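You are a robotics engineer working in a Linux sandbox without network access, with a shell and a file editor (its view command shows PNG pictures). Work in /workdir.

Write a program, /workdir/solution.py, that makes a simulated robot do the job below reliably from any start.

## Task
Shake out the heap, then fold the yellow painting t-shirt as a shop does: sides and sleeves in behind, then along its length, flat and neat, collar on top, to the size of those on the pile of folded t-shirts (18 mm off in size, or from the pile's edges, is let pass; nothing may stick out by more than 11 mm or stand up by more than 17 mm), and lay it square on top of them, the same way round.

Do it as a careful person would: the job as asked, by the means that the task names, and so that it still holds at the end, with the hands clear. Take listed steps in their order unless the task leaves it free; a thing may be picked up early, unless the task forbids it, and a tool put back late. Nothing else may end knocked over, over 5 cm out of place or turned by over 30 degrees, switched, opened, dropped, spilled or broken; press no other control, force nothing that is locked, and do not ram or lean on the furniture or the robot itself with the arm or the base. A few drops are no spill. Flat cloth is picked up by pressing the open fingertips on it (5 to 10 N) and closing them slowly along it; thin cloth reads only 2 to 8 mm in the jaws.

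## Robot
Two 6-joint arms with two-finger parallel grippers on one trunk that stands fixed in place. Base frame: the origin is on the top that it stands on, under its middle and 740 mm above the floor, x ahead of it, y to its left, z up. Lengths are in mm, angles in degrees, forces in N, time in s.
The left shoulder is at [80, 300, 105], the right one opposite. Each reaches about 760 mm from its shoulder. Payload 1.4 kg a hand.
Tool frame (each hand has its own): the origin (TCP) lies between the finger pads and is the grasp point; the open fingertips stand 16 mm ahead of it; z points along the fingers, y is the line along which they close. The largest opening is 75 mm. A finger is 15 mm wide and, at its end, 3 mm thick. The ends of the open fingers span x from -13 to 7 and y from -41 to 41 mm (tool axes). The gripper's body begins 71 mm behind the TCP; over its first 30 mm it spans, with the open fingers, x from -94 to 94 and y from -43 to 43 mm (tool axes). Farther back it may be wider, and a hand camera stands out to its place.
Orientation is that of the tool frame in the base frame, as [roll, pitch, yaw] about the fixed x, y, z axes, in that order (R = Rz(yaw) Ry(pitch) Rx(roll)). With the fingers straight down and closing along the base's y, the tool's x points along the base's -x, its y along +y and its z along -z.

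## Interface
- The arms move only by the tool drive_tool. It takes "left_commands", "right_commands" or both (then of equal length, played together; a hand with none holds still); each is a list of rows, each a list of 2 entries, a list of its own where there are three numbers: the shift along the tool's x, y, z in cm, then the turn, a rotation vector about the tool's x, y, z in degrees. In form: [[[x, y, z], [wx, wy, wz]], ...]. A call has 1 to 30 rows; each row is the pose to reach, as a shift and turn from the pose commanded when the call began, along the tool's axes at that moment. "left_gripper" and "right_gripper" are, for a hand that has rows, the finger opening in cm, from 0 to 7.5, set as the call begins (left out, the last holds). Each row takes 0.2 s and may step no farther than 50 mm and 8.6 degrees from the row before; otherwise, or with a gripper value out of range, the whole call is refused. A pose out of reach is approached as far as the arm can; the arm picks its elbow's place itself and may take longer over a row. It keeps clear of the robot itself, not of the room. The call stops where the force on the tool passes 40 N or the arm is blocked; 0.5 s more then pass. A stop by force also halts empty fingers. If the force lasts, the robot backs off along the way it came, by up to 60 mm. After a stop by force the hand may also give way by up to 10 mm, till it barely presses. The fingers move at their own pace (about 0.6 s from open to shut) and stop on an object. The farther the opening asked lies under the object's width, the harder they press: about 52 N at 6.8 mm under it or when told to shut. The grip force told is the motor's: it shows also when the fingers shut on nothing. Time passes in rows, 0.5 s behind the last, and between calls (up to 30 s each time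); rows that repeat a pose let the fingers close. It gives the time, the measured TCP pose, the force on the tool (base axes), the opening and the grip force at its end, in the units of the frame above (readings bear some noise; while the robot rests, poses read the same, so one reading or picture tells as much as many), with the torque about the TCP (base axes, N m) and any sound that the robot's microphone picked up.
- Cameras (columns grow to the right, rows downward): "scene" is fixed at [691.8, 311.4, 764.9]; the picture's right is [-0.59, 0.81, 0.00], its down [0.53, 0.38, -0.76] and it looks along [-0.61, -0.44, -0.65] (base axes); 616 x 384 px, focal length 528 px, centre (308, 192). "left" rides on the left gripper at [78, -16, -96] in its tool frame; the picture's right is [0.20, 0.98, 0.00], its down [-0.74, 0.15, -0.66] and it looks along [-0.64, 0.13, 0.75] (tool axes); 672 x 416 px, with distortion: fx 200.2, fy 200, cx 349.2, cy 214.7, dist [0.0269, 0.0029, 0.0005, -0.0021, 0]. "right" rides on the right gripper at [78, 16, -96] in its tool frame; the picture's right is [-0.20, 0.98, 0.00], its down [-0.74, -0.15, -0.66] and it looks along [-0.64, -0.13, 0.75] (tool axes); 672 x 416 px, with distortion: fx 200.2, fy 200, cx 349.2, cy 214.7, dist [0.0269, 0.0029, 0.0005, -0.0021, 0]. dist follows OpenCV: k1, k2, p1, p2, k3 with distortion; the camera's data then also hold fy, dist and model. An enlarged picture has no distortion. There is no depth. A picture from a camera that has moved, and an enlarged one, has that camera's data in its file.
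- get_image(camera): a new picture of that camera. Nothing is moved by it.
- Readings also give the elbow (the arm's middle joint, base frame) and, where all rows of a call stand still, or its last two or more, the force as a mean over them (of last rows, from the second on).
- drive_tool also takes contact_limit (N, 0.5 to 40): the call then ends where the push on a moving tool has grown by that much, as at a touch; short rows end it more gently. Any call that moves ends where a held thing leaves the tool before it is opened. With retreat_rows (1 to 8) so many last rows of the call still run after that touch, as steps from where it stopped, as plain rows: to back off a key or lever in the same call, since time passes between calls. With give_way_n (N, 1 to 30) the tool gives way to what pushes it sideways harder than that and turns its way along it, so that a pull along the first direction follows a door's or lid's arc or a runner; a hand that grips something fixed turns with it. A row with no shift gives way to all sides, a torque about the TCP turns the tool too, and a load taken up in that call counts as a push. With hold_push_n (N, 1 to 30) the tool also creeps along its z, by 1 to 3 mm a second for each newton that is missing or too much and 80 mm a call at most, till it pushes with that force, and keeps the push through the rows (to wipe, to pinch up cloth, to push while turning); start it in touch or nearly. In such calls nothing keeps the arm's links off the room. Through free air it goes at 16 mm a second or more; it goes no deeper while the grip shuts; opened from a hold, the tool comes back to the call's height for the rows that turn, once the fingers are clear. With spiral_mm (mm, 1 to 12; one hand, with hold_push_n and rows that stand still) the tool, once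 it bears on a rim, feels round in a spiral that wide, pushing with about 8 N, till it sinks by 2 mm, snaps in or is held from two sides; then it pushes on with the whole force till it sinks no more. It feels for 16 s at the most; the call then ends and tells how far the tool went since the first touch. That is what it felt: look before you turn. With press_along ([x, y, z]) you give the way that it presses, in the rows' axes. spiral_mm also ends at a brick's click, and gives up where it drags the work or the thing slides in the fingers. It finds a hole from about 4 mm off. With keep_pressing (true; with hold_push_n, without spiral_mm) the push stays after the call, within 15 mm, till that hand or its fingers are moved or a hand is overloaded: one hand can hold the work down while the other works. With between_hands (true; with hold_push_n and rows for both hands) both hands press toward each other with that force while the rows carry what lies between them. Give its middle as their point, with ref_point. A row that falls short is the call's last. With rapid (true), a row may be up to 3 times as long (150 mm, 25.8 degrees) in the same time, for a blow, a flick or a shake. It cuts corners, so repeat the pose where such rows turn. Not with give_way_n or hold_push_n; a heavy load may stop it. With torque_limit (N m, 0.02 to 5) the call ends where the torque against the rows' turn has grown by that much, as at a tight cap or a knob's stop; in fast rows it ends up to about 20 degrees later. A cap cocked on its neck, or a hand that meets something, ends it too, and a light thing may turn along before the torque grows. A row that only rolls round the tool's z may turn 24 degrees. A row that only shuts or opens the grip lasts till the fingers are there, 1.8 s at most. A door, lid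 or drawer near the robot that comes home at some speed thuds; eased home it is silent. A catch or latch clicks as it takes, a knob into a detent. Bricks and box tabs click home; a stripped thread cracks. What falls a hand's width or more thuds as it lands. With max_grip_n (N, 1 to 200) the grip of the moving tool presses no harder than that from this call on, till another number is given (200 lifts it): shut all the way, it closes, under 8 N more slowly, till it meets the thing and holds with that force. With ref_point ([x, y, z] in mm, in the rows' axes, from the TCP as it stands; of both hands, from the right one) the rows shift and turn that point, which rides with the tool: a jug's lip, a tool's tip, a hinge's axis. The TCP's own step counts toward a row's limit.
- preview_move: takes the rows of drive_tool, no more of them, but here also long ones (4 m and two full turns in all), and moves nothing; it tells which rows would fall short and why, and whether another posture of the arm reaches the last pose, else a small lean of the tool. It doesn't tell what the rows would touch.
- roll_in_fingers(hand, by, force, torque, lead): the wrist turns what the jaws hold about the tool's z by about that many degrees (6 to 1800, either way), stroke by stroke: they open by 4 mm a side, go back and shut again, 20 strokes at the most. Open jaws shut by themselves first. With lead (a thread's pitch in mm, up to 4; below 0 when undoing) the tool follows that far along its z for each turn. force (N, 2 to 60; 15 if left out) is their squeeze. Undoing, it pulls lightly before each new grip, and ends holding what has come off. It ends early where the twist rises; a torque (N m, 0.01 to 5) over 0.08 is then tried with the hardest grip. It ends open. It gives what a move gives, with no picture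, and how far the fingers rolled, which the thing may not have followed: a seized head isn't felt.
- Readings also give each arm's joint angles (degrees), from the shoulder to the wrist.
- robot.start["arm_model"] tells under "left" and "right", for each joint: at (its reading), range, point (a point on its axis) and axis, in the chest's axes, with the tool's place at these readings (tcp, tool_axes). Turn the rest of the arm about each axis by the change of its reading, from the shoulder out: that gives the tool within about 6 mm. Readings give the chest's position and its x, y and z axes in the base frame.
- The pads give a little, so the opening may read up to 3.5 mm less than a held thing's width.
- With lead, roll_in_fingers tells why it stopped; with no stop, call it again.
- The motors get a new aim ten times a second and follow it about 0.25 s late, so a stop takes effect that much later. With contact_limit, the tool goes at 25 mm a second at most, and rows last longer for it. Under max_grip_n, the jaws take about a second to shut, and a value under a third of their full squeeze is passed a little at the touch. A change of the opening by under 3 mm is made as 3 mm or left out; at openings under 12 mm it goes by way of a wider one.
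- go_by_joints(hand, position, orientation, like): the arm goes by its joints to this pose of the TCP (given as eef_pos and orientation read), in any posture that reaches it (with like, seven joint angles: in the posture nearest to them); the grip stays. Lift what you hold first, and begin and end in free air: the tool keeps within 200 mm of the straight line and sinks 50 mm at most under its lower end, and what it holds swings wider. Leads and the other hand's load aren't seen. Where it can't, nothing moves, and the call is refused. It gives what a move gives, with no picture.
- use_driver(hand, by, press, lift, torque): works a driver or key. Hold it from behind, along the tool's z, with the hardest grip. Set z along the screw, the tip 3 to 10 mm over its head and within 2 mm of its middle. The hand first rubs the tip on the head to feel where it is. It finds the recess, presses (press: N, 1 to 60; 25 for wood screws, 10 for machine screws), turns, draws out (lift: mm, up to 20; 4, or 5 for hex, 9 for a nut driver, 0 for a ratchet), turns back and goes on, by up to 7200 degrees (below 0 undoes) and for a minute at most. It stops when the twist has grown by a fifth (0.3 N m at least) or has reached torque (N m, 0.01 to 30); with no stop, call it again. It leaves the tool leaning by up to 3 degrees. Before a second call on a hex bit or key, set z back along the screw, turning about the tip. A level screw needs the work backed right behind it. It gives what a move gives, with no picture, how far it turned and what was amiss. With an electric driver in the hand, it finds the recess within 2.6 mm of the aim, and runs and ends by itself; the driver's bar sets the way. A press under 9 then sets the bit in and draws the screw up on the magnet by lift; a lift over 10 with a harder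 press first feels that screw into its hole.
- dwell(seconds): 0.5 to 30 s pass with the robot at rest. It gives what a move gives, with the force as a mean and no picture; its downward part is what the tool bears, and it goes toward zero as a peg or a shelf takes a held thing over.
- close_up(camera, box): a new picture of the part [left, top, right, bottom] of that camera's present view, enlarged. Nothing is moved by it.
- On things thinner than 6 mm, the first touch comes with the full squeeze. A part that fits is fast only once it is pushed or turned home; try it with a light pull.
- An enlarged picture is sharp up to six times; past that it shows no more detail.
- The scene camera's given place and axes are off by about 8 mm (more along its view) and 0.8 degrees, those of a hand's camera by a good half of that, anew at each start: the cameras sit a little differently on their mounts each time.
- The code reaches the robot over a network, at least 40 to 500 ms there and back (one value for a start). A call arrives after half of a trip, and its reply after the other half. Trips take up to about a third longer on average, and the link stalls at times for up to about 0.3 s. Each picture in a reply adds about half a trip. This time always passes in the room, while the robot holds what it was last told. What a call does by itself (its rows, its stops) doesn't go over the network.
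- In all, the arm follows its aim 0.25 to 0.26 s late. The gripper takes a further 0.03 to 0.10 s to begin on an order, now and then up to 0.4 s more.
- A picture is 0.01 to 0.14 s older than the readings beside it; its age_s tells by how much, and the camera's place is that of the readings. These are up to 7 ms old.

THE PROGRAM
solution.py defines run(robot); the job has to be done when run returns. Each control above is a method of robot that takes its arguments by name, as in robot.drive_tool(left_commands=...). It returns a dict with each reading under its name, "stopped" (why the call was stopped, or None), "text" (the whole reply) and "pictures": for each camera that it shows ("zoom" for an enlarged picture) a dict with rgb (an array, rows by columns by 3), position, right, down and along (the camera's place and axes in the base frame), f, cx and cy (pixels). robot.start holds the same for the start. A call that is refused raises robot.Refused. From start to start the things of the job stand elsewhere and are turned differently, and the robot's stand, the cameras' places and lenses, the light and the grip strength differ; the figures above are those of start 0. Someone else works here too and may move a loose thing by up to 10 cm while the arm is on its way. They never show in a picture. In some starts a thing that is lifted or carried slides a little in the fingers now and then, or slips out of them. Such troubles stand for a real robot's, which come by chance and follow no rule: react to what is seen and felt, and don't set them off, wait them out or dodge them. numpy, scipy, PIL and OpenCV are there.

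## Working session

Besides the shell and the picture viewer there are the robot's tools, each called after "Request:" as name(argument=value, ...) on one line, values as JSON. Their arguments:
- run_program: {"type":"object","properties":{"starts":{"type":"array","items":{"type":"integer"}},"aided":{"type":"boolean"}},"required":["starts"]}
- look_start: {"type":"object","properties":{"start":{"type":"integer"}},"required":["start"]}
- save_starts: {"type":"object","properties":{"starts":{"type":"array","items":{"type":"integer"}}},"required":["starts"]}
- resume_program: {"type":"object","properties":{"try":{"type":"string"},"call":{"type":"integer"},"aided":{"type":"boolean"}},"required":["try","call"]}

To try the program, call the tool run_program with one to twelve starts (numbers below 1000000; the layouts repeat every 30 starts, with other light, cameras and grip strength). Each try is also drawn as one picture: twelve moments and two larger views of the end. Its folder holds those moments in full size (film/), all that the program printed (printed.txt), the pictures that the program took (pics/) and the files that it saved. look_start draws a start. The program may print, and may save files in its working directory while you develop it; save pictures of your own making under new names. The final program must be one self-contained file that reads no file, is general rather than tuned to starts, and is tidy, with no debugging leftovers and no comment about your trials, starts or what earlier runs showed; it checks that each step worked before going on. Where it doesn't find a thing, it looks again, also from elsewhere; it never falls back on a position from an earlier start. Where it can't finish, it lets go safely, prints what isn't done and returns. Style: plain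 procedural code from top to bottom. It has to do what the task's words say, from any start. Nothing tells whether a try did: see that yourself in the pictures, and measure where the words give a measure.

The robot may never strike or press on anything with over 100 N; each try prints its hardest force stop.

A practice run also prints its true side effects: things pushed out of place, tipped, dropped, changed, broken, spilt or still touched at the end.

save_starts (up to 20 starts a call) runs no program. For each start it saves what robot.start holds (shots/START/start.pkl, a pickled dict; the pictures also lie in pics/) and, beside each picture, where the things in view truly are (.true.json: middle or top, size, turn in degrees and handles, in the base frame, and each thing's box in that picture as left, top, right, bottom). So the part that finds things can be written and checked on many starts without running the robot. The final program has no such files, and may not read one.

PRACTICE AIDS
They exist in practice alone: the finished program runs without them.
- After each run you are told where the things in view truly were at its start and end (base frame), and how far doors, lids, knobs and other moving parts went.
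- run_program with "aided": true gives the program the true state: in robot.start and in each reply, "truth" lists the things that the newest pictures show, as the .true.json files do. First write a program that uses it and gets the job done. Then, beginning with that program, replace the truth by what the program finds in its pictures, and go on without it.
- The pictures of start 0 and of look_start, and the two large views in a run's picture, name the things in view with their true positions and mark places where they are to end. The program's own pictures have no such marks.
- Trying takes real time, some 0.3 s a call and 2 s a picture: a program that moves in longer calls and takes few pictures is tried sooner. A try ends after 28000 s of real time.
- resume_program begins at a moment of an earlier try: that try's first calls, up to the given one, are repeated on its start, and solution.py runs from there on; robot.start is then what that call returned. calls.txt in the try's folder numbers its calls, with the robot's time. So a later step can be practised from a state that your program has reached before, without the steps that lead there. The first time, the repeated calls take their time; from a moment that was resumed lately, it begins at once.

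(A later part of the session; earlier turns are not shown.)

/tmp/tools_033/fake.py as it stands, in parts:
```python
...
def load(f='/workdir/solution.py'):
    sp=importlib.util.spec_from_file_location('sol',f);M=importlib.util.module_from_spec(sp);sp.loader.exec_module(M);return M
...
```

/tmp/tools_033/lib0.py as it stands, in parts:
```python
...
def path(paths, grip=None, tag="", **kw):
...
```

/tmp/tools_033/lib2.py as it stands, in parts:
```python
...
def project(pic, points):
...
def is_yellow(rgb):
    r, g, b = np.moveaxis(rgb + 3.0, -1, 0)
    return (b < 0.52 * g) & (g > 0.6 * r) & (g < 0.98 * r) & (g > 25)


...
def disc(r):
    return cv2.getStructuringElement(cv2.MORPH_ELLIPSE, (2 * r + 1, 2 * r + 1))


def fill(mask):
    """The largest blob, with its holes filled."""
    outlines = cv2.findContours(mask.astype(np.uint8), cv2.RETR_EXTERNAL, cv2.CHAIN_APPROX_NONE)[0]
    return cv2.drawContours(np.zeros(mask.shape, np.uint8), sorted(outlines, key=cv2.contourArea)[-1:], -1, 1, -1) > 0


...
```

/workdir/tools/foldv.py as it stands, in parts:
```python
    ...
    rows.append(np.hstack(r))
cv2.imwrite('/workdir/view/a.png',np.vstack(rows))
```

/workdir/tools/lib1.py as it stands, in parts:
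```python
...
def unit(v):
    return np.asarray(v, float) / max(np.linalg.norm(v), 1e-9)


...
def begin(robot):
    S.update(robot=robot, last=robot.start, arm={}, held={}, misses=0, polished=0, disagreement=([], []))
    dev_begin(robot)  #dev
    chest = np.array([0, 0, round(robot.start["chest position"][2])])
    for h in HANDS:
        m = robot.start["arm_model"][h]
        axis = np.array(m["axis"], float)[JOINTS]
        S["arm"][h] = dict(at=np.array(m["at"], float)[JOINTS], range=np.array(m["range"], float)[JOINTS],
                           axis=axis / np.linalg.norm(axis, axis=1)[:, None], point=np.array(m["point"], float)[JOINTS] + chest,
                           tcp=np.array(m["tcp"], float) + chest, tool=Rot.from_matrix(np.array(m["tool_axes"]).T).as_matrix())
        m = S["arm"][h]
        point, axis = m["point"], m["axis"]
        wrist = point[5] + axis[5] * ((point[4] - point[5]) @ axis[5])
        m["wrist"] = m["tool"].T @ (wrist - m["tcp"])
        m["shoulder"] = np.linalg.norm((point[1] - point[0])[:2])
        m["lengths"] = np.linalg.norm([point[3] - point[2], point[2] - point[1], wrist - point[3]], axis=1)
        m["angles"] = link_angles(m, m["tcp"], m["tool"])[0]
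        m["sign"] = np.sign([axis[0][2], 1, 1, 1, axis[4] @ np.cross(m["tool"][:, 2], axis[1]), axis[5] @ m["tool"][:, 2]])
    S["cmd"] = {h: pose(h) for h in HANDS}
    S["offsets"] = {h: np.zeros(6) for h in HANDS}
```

View /workdir/view/b.png

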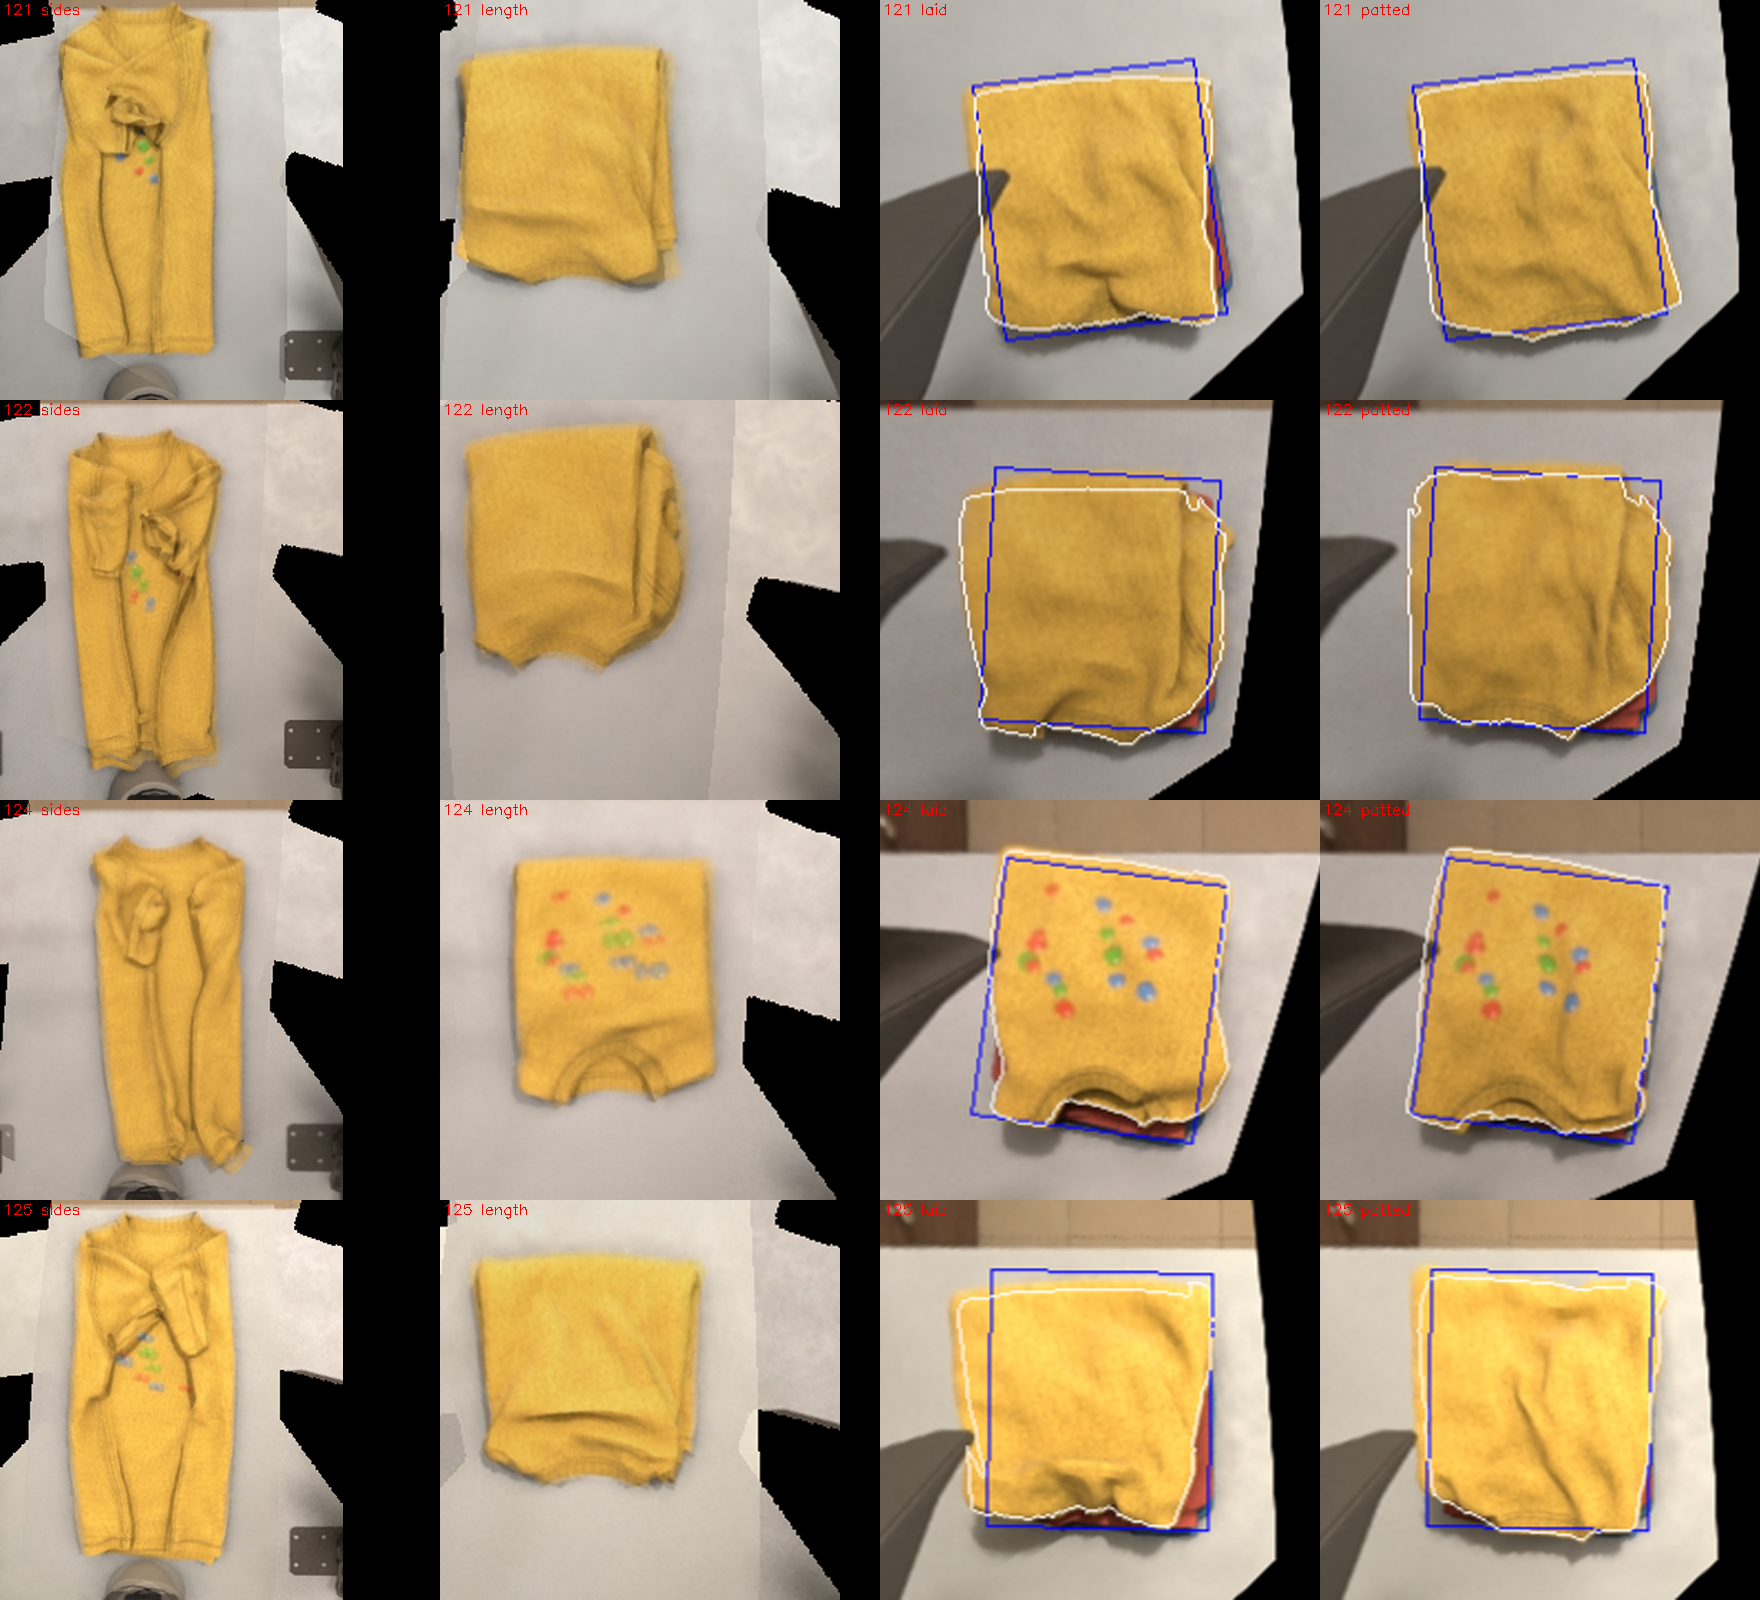

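View /workdir/view/c.png

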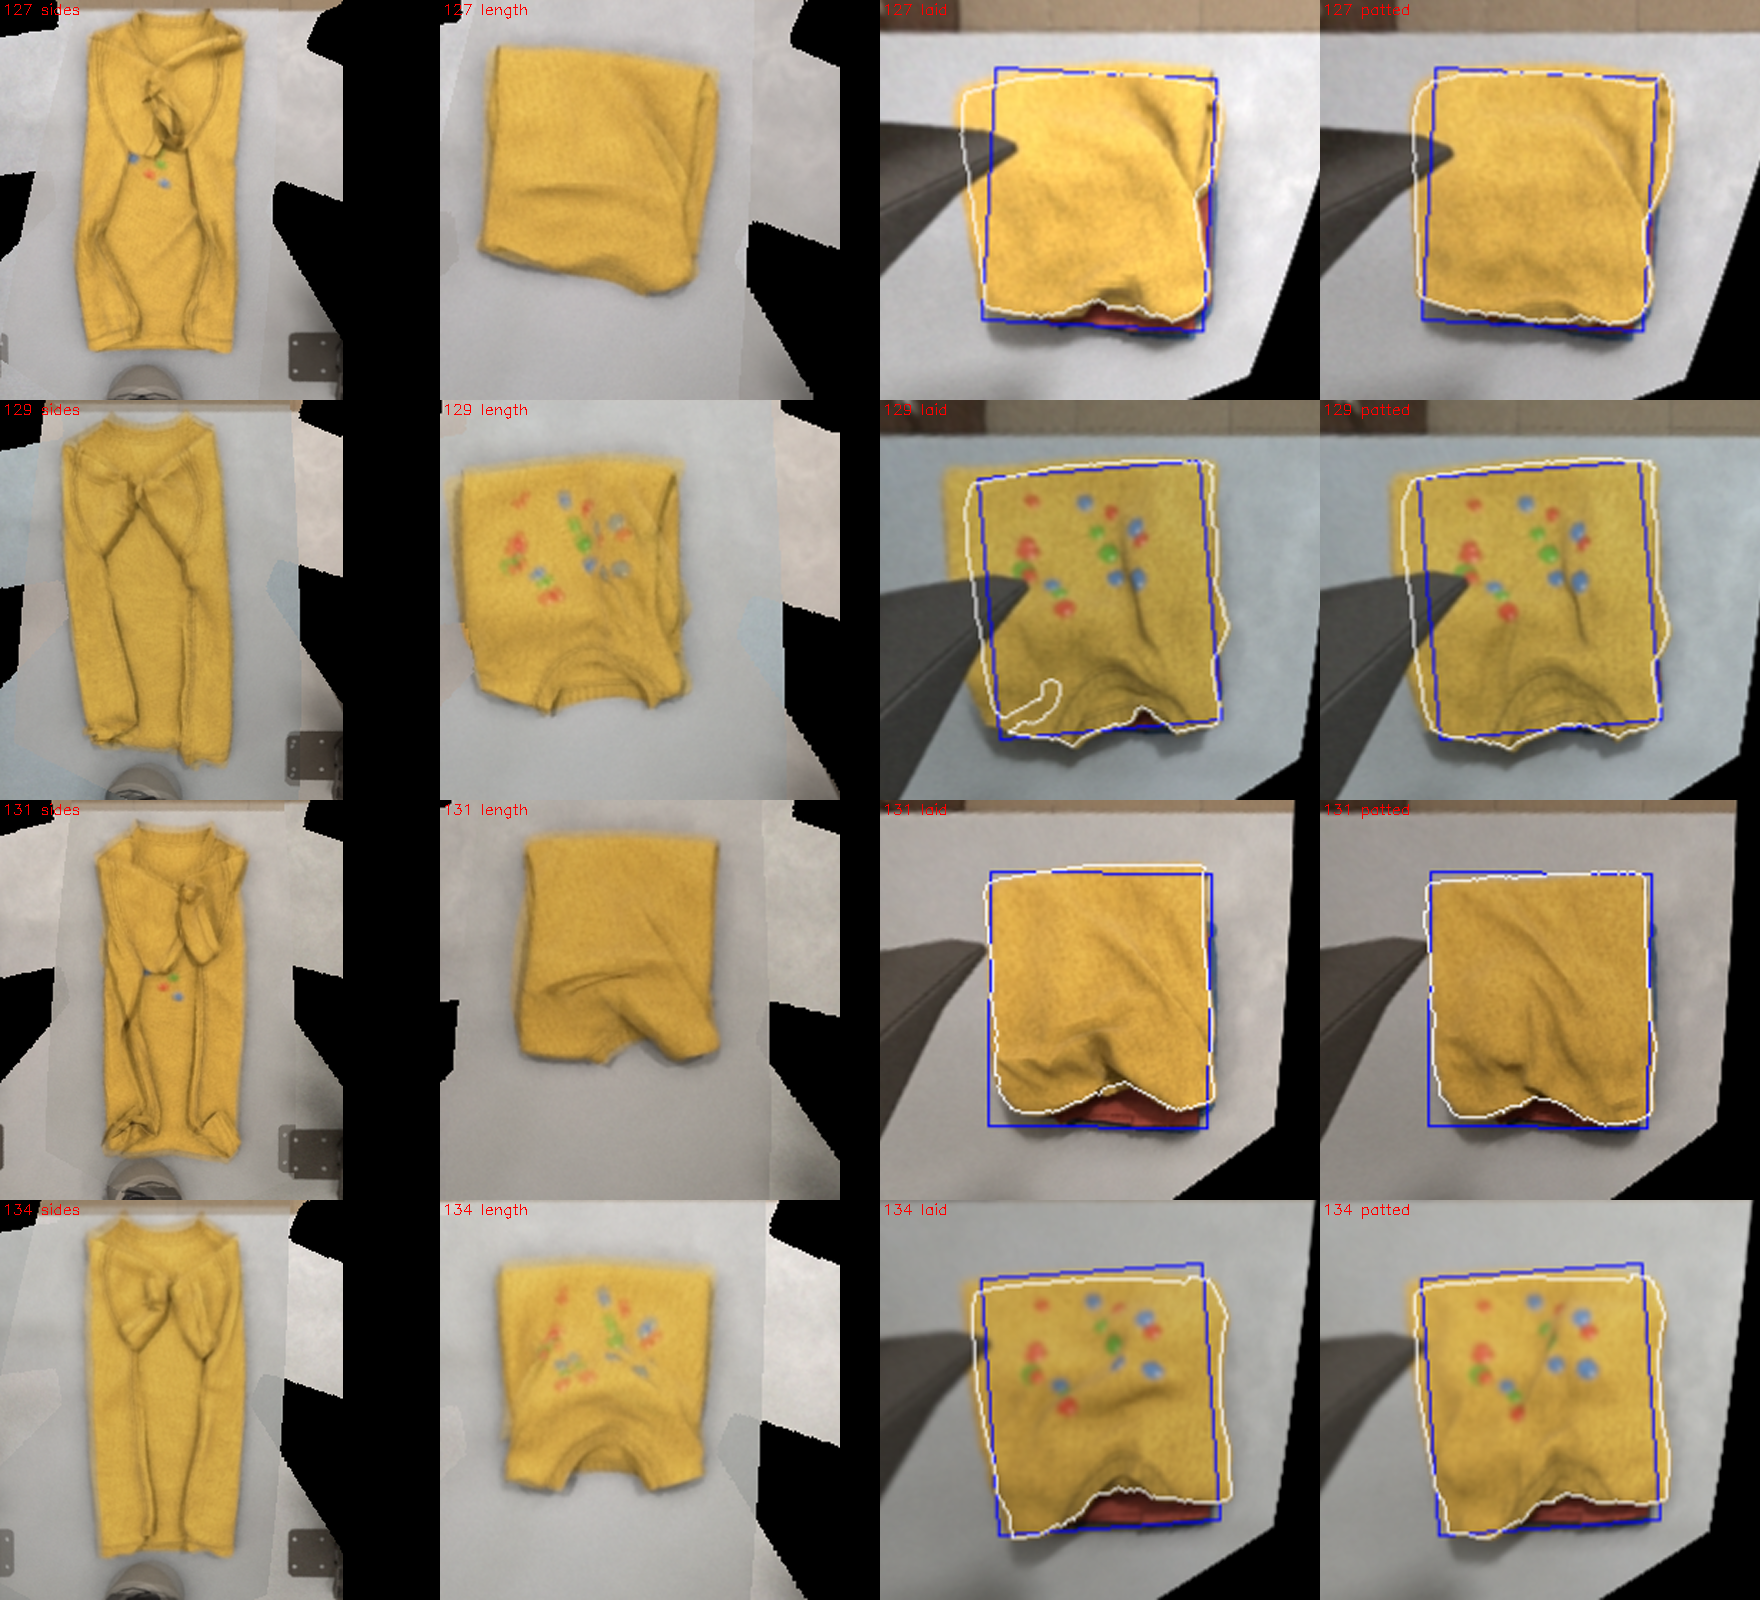

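```bash
cd /workdir; python3 - <<'E'
import glob,cv2,numpy as np,pickle
ims=[]
for f in sorted(glob.glob('runs/033_*/*_level.pkl')):
    whole,pic,truth,pile=pickle.load(open(f,'rb'))
    im=np.rot90(pic['rgb'][...,::-1],-1)
    t=[x for x in truth if 'yellow' in x['name']]
    print(f,im.shape,t and t[0]['top_z'],pic['position'].round())
    im=cv2.resize(np.ascontiguousarray(im),(800,int(800*im.shape[0]/im.shape[1])))
    c=np.zeros((340,800,3),np.uint8);c[:min(340,len(im))]=im[:340]
    cv2.putText(c,f[9:17]+' %s'%(t and t[0]['top_z']),(5,20),0,.7,(0,0,255),2);ims.append(c)
ims+=[0*ims[0]]*(len(ims)%2)
cv2.imwrite('view/a.png',np.vstack([np.hstack(ims[i:i+2]) for i in range(0,len(ims),2)]))
E
grep -nE -B3 -A2 "STOP" runs/033_start127/log.txt | cut -c1-260 | head -90; grep -nE -B8 -A2 "STOP" runs/033_start134/log.txt | cut -c1-260
```

```text
runs/033_start121/17_level.pkl (672, 416, 3) 79.0 [334.  10.  82.]
runs/033_start122/15_level.pkl (672, 416, 3) 79.0 [367. -16.  82.]
runs/033_start124/22_level.pkl (672, 416, 3) 78.0 [396. -59.  80.]
runs/033_start125/18_level.pkl (672, 416, 3) 78.0 [390.  25.  80.]
runs/033_start127/16_level.pkl (672, 416, 3) 75.0 [381. -50.  80.]
runs/033_start129/18_level.pkl (672, 416, 3) 76.0 [374.  20.  79.]
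runs/033_start131/21_level.pkl (672, 416, 3) 81.0 [356. -71.  78.]
runs/033_start134/28_level.pkl (672, 416, 3) 78.0 [351.   6.  83.]
runs/033_start138/21_level.pkl (672, 416, 3) 81.0 [358.  -6.  82.]
runs/033_start140/15_level.pkl (672, 416, 3) 74.0 [393. -87.  80.]
runs/033_start144/19_level.pkl (672, 416, 3) 78.0 [395. -26.  81.]
144-floor {'left': np.float64(8.5), 'right': np.float64(4.3)}
145-feel t=239.2/1099 c199 
146-floor {'left': np.float64(8.5), 'right': np.float64(4.1)}
147:scoop t=240.7/1103 | l [335  93  38] e[ -4 -35   1]/1 tilt58 F[1 0 0] o42.0 g0 | r [ 313 -137   35] e[ 2 35  0]/1 tilt58 F[-2  1  0] o41.2 g0 c187 STOP stopped in row 4 (left hand): the force on the tool passed its limit at 40 N (the readings are from afte
148-     NOTE stopped in row 4 (left hand): the force on the tool passed its limit at 40 N (the readings are from after the stop); the commanded pose is now the measured one
149-back t=242.5/1109 | l [337  98 105] e[-3  1  2]/0 tilt57 F[ 1  1 -2] o42.0 g0 | r [ 314 -146  101] e[-3  1  1]/0 tilt58 F[ 1  0 -1] o41.2 g0 c202 
--
405-PACKET [351  -1] 9 [210 244] [13.  7.] 844.0
406-   ends [223. 205.]
407-over t=635.8/2722 | l [293 108  98] e[-2  1 -1]/0 tilt57 F[1 0 0] o42.0 g0 | r [ 330 -121   93] e[-3 -1  4]/1 tilt57 F[-2  1  0] o42.0 g0 c188 
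408:feel t=637.8/2726 | l [294 105  40] e[  0   2 -10]/2 tilt53 F[2 1 1] o41.8 g0 | r [ 327 -123   32] e[ 1  1 -2]/1 tilt58 F[-1  0 -1] o42.0 g0 c187 STOP stopped in row 5 (left hand): the force on the tool passed its limit at 40 N (the readings are from after
409-     NOTE stopped in row 5 (left hand): the force on the tool passed its limit at 40 N (the readings are from after the stop); the commanded pose is now the measured one
410-floor {'left': np.float64(12.3), 'right': np.float64(3.8)}
411-feel t=639.3/2732 | l [294 105  38] e[-1  2 -5]/1 tilt53 F[-5  8 14] o41.6 g0 | r [ 327 -123   30] e[ 0  0 -6]/1 tilt58 F[-1 -3  7] o41.8 g0 c186 
412-floor {'left': np.float64(10.9), 'right': np.float64(2.6)}
413:scoop t=640.9/2738 | l [293  96  40] e[  5 -29   1]/4 tilt54 F[2 0 1] o42.0 g0 | r [ 325 -109   34] e[-4 28  0]/1 tilt58 F[-2  1  1] o42.0 g0 c164 STOP stopped in row 5 (left hand): the force on the tool passed its limit at 40 N (the readings are from afte
414-     NOTE stopped in row 5 (left hand): the force on the tool passed its limit at 40 N (the readings are from after the stop); the commanded pose is now the measured one
415:back t=642.1/2743 | l [294  93  40] e[-2 16 68]/3 tilt54 F[ 3 -1 -1] o42.0 g0 | r [ 324 -102   34] e[  3 -20  67]/0 tilt58 F[-4 -1  2] o42.0 g0 c154 STOP stopped in row 2 (left hand): the force on the tool passed its limit at 40 N (the readings are from af
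416-     NOTE stopped in row 2 (left hand): the force on the tool passed its limit at 40 N (the readings are from after the stop); the commanded pose is now the measured one
417-look t=644.5/2749 | l [338 149 310] e[-1  0  1]/0 tilt37 F[-2  0 -2] o75.0 g0 | r [ 340 -228  310] e[-2  5  1]/0 tilt42 F[ 0  0 -2] o75.0 g0 c268 
--
421-PACKET [351   0] 10 [207 245] [6. 4.] 860.0
422-   ends [211. 204.]
423-over t=649.4/2755 | l [288 109  98] e[ 1 -2 -1]/1 tilt57 F[ 2  1 -1] o42.0 g0 | r [ 332 -120   97] e[-1  1  0]/0 tilt58 F[-3  1 -1] o42.0 g0 c190 
424:feel t=651.3/2759 | l [292 105  40] e[  0  -1 -10]/3 tilt52 F[2 1 1] o42.0 g0 | r [ 330 -120   36] e[ 0  0 -6]/0 tilt58 F[ 0 -1 -1] o42.0 g0 c185 STOP stopped in row 5 (left hand): the force on the tool passed its limit at 40 N (the readings are from after
425-     NOTE stopped in row 5 (left hand): the force on the tool passed its limit at 40 N (the readings are from after the stop); the commanded pose is now the measured one
426-floor {'left': np.float64(12.3), 'right': np.float64(8.1)}
--
428-floor {'left': np.float64(10.7), 'right': np.float64(3.4)}
429-feel t=654.2/2770 | l [294 102  38] e[-2  3 -6]/2 tilt51 F[-8 14 16] o41.6 g0 | r [ 331 -119   30] e[ 0  0 -6]/1 tilt58 F[ 3 -2  6] o41.8 g0 c180 
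430-floor {'left': np.float64(9.6), 'right': np.float64(2.7)}
431:scoop t=655.8/2776 | l [293  96  40] e[  5 -31   0]/3 tilt52 F[ 2  1 -1] o42.0 g0 | r [ 329 -109   36] e[-6 31 -2]/1 tilt58 F[-1 -1  1] o42.0 g0 c164 STOP stopped in row 4 (left hand): the force on the tool passed its limit at 40 N (the readings are from a
432-     NOTE stopped in row 4 (left hand): the force on the tool passed its limit at 40 N (the readings are from after the stop); the commanded pose is now the measured one
433:back t=657.0/2781 | l [295  88  40] e[-5 19 67]/5 tilt53 F[1 0 0] o42.0 g0 | r [ 328 -100   35] e[  3 -19  65]/0 tilt58 F[-3  0  0] o42.0 g0 c147 STOP stopped in row 2 (left hand): the force on the tool passed its limit at 40 N (the readings are from after
434-     NOTE stopped in row 2 (left hand): the force on the tool passed its limit at 40 N (the readings are from after the stop); the commanded pose is now the measured one
435-look t=659.7/2788 | l [336 147 311] e[ 1  2 -1]/0 tilt37 F[-2  0 -3] o75.0 g0 | r [ 335 -219  312] e[ 3 -3  0]/0 tilt42 F[ 0  0 -1] o75.0 g0 c259 
--
439-PACKET [352   2] 9 [207 245] [5. 4.] 796.0
440-   ends [211. 212.]
441-over t=664.3/2794 | l [293 113  98] e[ 0 -3 -1]/0 tilt57 F[2 0 0] o42.0 g0 | r [ 330 -117   94] e[-1  0  3]/0 tilt58 F[0 1 1] o41.4 g0 c190 
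442:feel t=666.3/2798 | l [297 104  40] e[ -2   4 -10]/2 tilt54 F[1 0 1] o42.0 g0 | r [ 329 -117   32] e[-1 -1 -1]/0 tilt58 F[0 1 0] o41.4 g0 c180 STOP stopped in row 5 (left hand): the force on the tool passed its limit at 40 N (the readings are from after th
443-     NOTE stopped in row 5 (left hand): the force on the tool passed its limit at 40 N (the readings are from after the stop); the commanded pose is now the measured one
444-floor {'left': np.float64(12.7), 'right': np.float64(3.6)}
445-feel t=667.8/2803 | l [297 105  39] e[-2  3 -5]/1 tilt53 F[0 5 8] o41.6 g0 | r [ 329 -117   30] e[ 0 -1 -6]/1 tilt58 F[ 2 -3  7] o41.2 g0 c181 
446-floor {'left': np.float64(11.3), 'right': np.float64(2.6)}
447:scoop t=669.9/2811 | l [298  86  40] e[  1 -17   2]/3 tilt54 F[1 2 1] o42.0 g0 | r [324 -95  34] e[-2 19  0]/0 tilt58 F[0 0 1] o41.4 g0 c139 STOP stopped in row 6 (left hand): the force on the tool passed its limit at 40 N (the readings are from after the 
448-     NOTE stopped in row 6 (left hand): the force on the tool passed its limit at 40 N (the readings are from after the stop); the commanded pose is now the measured one
449-back t=671.7/2818 | l [293 110 109] e[0 0 0]/0 tilt57 F[ 2 -1  2] o42.0 g0 | r [ 330 -119   99] e[-1  1  1]/0 tilt58 F[ 0  1 -2] o41.4 g0 c189 
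416-   ends [212. 194.]
417-over t=652.0/2980 | l [312  77  98] e[ 0  2 -1]/0 tilt55 F[2 0 1] o41.8 g0 | r [ 316 -146   95] e[0 0 2]/1 tilt52 F[0 0 1] o43.4 g0 c178 
418-feel t=653.9/2984 | l [312  79  31] e[ 0  0 -1]/0 tilt55 F[0 0 1] o41.8 g0 | r [ 315 -146   29] e[0 1 1]/1 tilt52 F[0 1 0] o43.4 g0 c181 
419-floor {'left': np.float64(3.1), 'right': np.float64(0.4)}
420-feel t=655.3/2989 | l [312  78  30] e[ 0  1 -6]/2 tilt56 F[-5  9 11] o41.4 g0 | r [ 315 -145   22] e[1 0 0]/1 tilt53 F[-1 -2  4] o43.2 g0 c179 
421-floor {'left': np.float64(1.9), 'right': np.float64(-6.4)}
422-feel t=656.8/2993 | r [ 314 -145   20] e[ 2  0 -6]/2 tilt54 F[-2 -7 12] o42.9 g0 c179 
423-floor {'left': np.float64(1.9), 'right': np.float64(-7.4)}
424:scoop t=659.0/3001 | l [312  50  33] e[  0 -13   0]/0 tilt55 F[ 1 -1 -1] o41.8 g0 | r [ 316 -120   23] e[-1 16  1]/2 tilt52 F[ 2 -2  2] o43.2 g0 c125 STOP stopped in row 7 (right hand): the force on the tool passed its limit at 40 N (the readings are from 
425-     NOTE stopped in row 7 (right hand): the force on the tool passed its limit at 40 N (the readings are from after the stop); the commanded pose is now the measured one
426-back t=661.1/3008 | l [310  78  99] e[2 1 1]/0 tilt55 F[ 0  0 -2] o41.8 g0 | r [ 314 -146   88] e[2 1 3]/0 tilt53 F[ 0 -1 -1] o42.2 g0 c181 
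```

View /workdir/view/a.png

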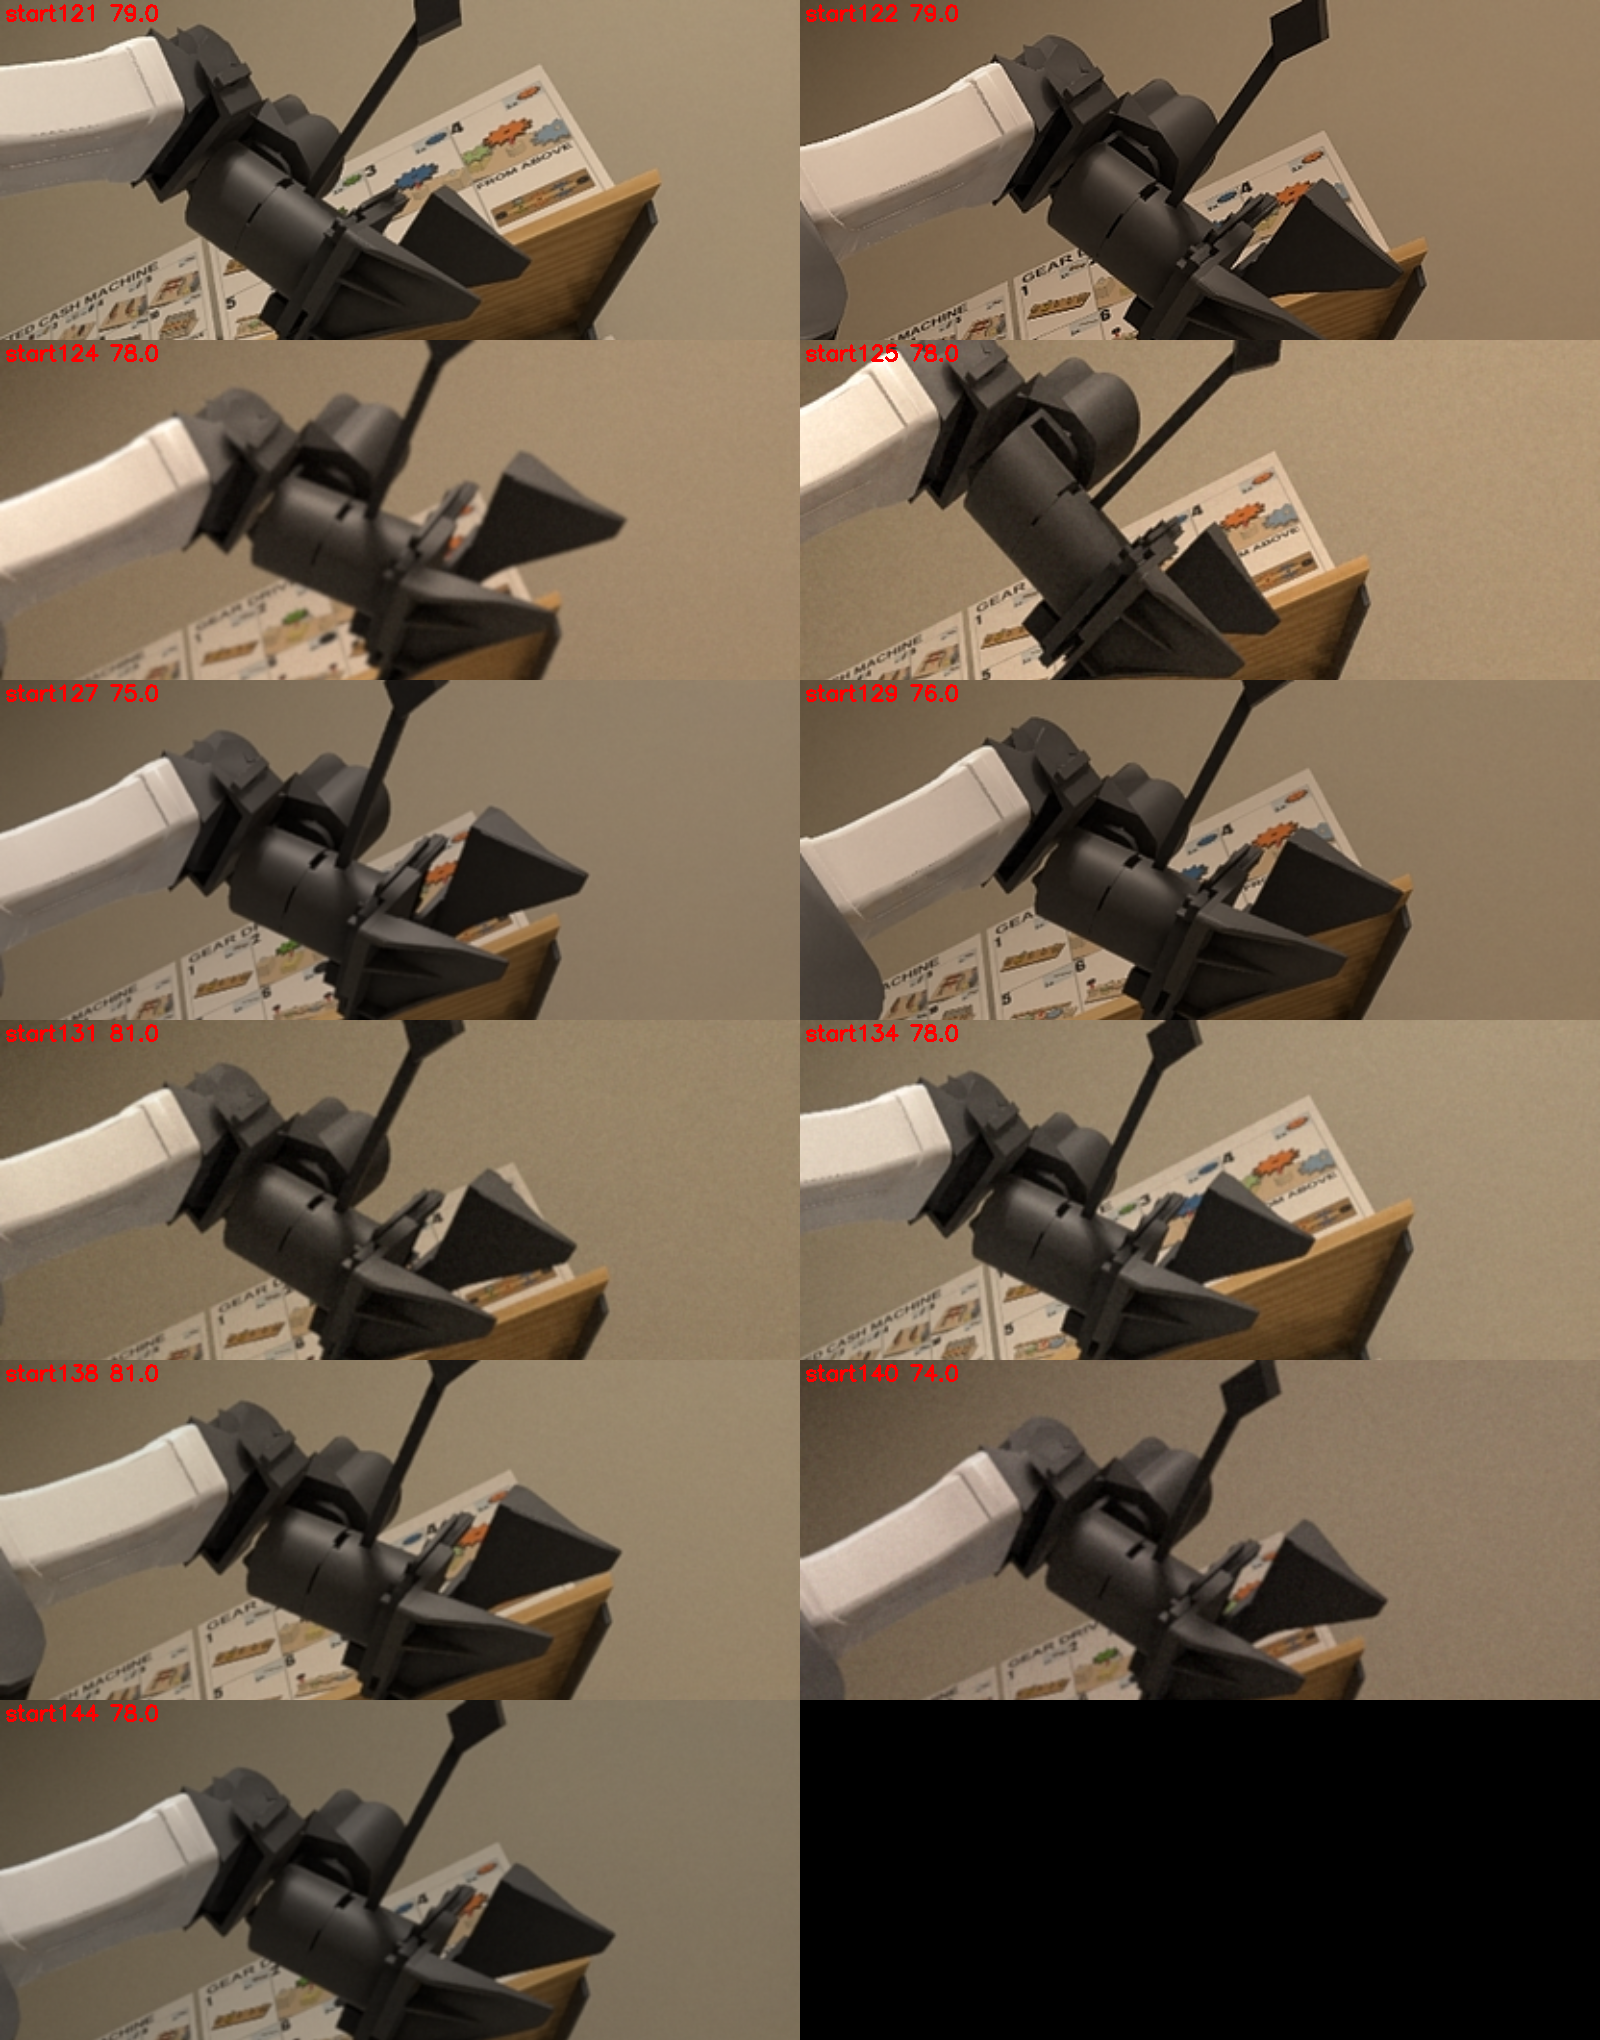

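```bash
cd /workdir; cat > /tmp/lv.py <<'E'
import sys,glob,cv2,numpy as np,pickle
sys.path.insert(0,'/workdir/tools');import fake
M=fake.load();ims=[]
for f in sorted(glob.glob('/workdir/runs/%s_*/*_level.pkl'%sys.argv[1])):
    whole,pic,truth,pile=pickle.load(open(f,'rb'))
    c,ax,hf=pile
    t=[x for x in truth if 'yellow' in x['name']]
    d=M.unit(c-pic['position'][:2]);side=np.array([d[1],-d[0]])
    a,z=np.meshgrid(np.arange(-200,200,.5),np.arange(120,-30,-.5))
    P=np.concatenate([c+a[...,None]*side,z[...,None]],-1)
    u,v=M.project(pic,P);im=cv2.remap(pic['rgb'],u,v,cv2.INTER_LINEAR)[...,::-1].copy()
    for h,col in ((t[0]['top_z'],(0,0,255)),(pic['position'][2],(255,0,0)),(41,(0,255,0))):
        for x in range(0,800,40): cv2.line(im,(x,int((120-h)*2)),(x+8,int((120-h)*2)),col,1)
    m=M.is_yellow(im[...,::-1].astype(float));m=M.fill(cv2.morphologyEx(np.uint8(m),cv2.MORPH_OPEN,M.disc(2)))
    top=120-np.argwhere(m)[:,0].min()/2
    print(f[14:26],t[0]['top_z'],'seen',top,'cam',pic['position'][2].round(1))
    cv2.putText(im,f[18:26]+' %s'%(t and t[0]['top_z']),(5,20),0,.7,(0,0,255),2);ims.append(im)
ims+=[0*ims[0]]*(len(ims)%2)
cv2.imwrite('/workdir/view/a.png',np.vstack([np.hstack(ims[i:i+2]) for i in range(0,len(ims),2)]))
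E
python3 /tmp/lv.py 033
```

```text
033_start121 79.0 seen 76.0 cam 82.1
033_start122 79.0 seen 39.0 cam 81.6
033_start124 78.0 seen 83.5 cam 80.4
033_start125 78.0 seen 80.5 cam 80.1
033_start127 75.0 seen 96.5 cam 80.3
033_start129 76.0 seen 80.0 cam 78.7
033_start131 81.0 seen 81.0 cam 78.2
033_start134 78.0 seen 89.0 cam 82.6
033_start138 81.0 seen 68.0 cam 81.6
033_start140 74.0 seen 56.0 cam 79.9
033_start144 78.0 seen 59.0 cam 80.6
```

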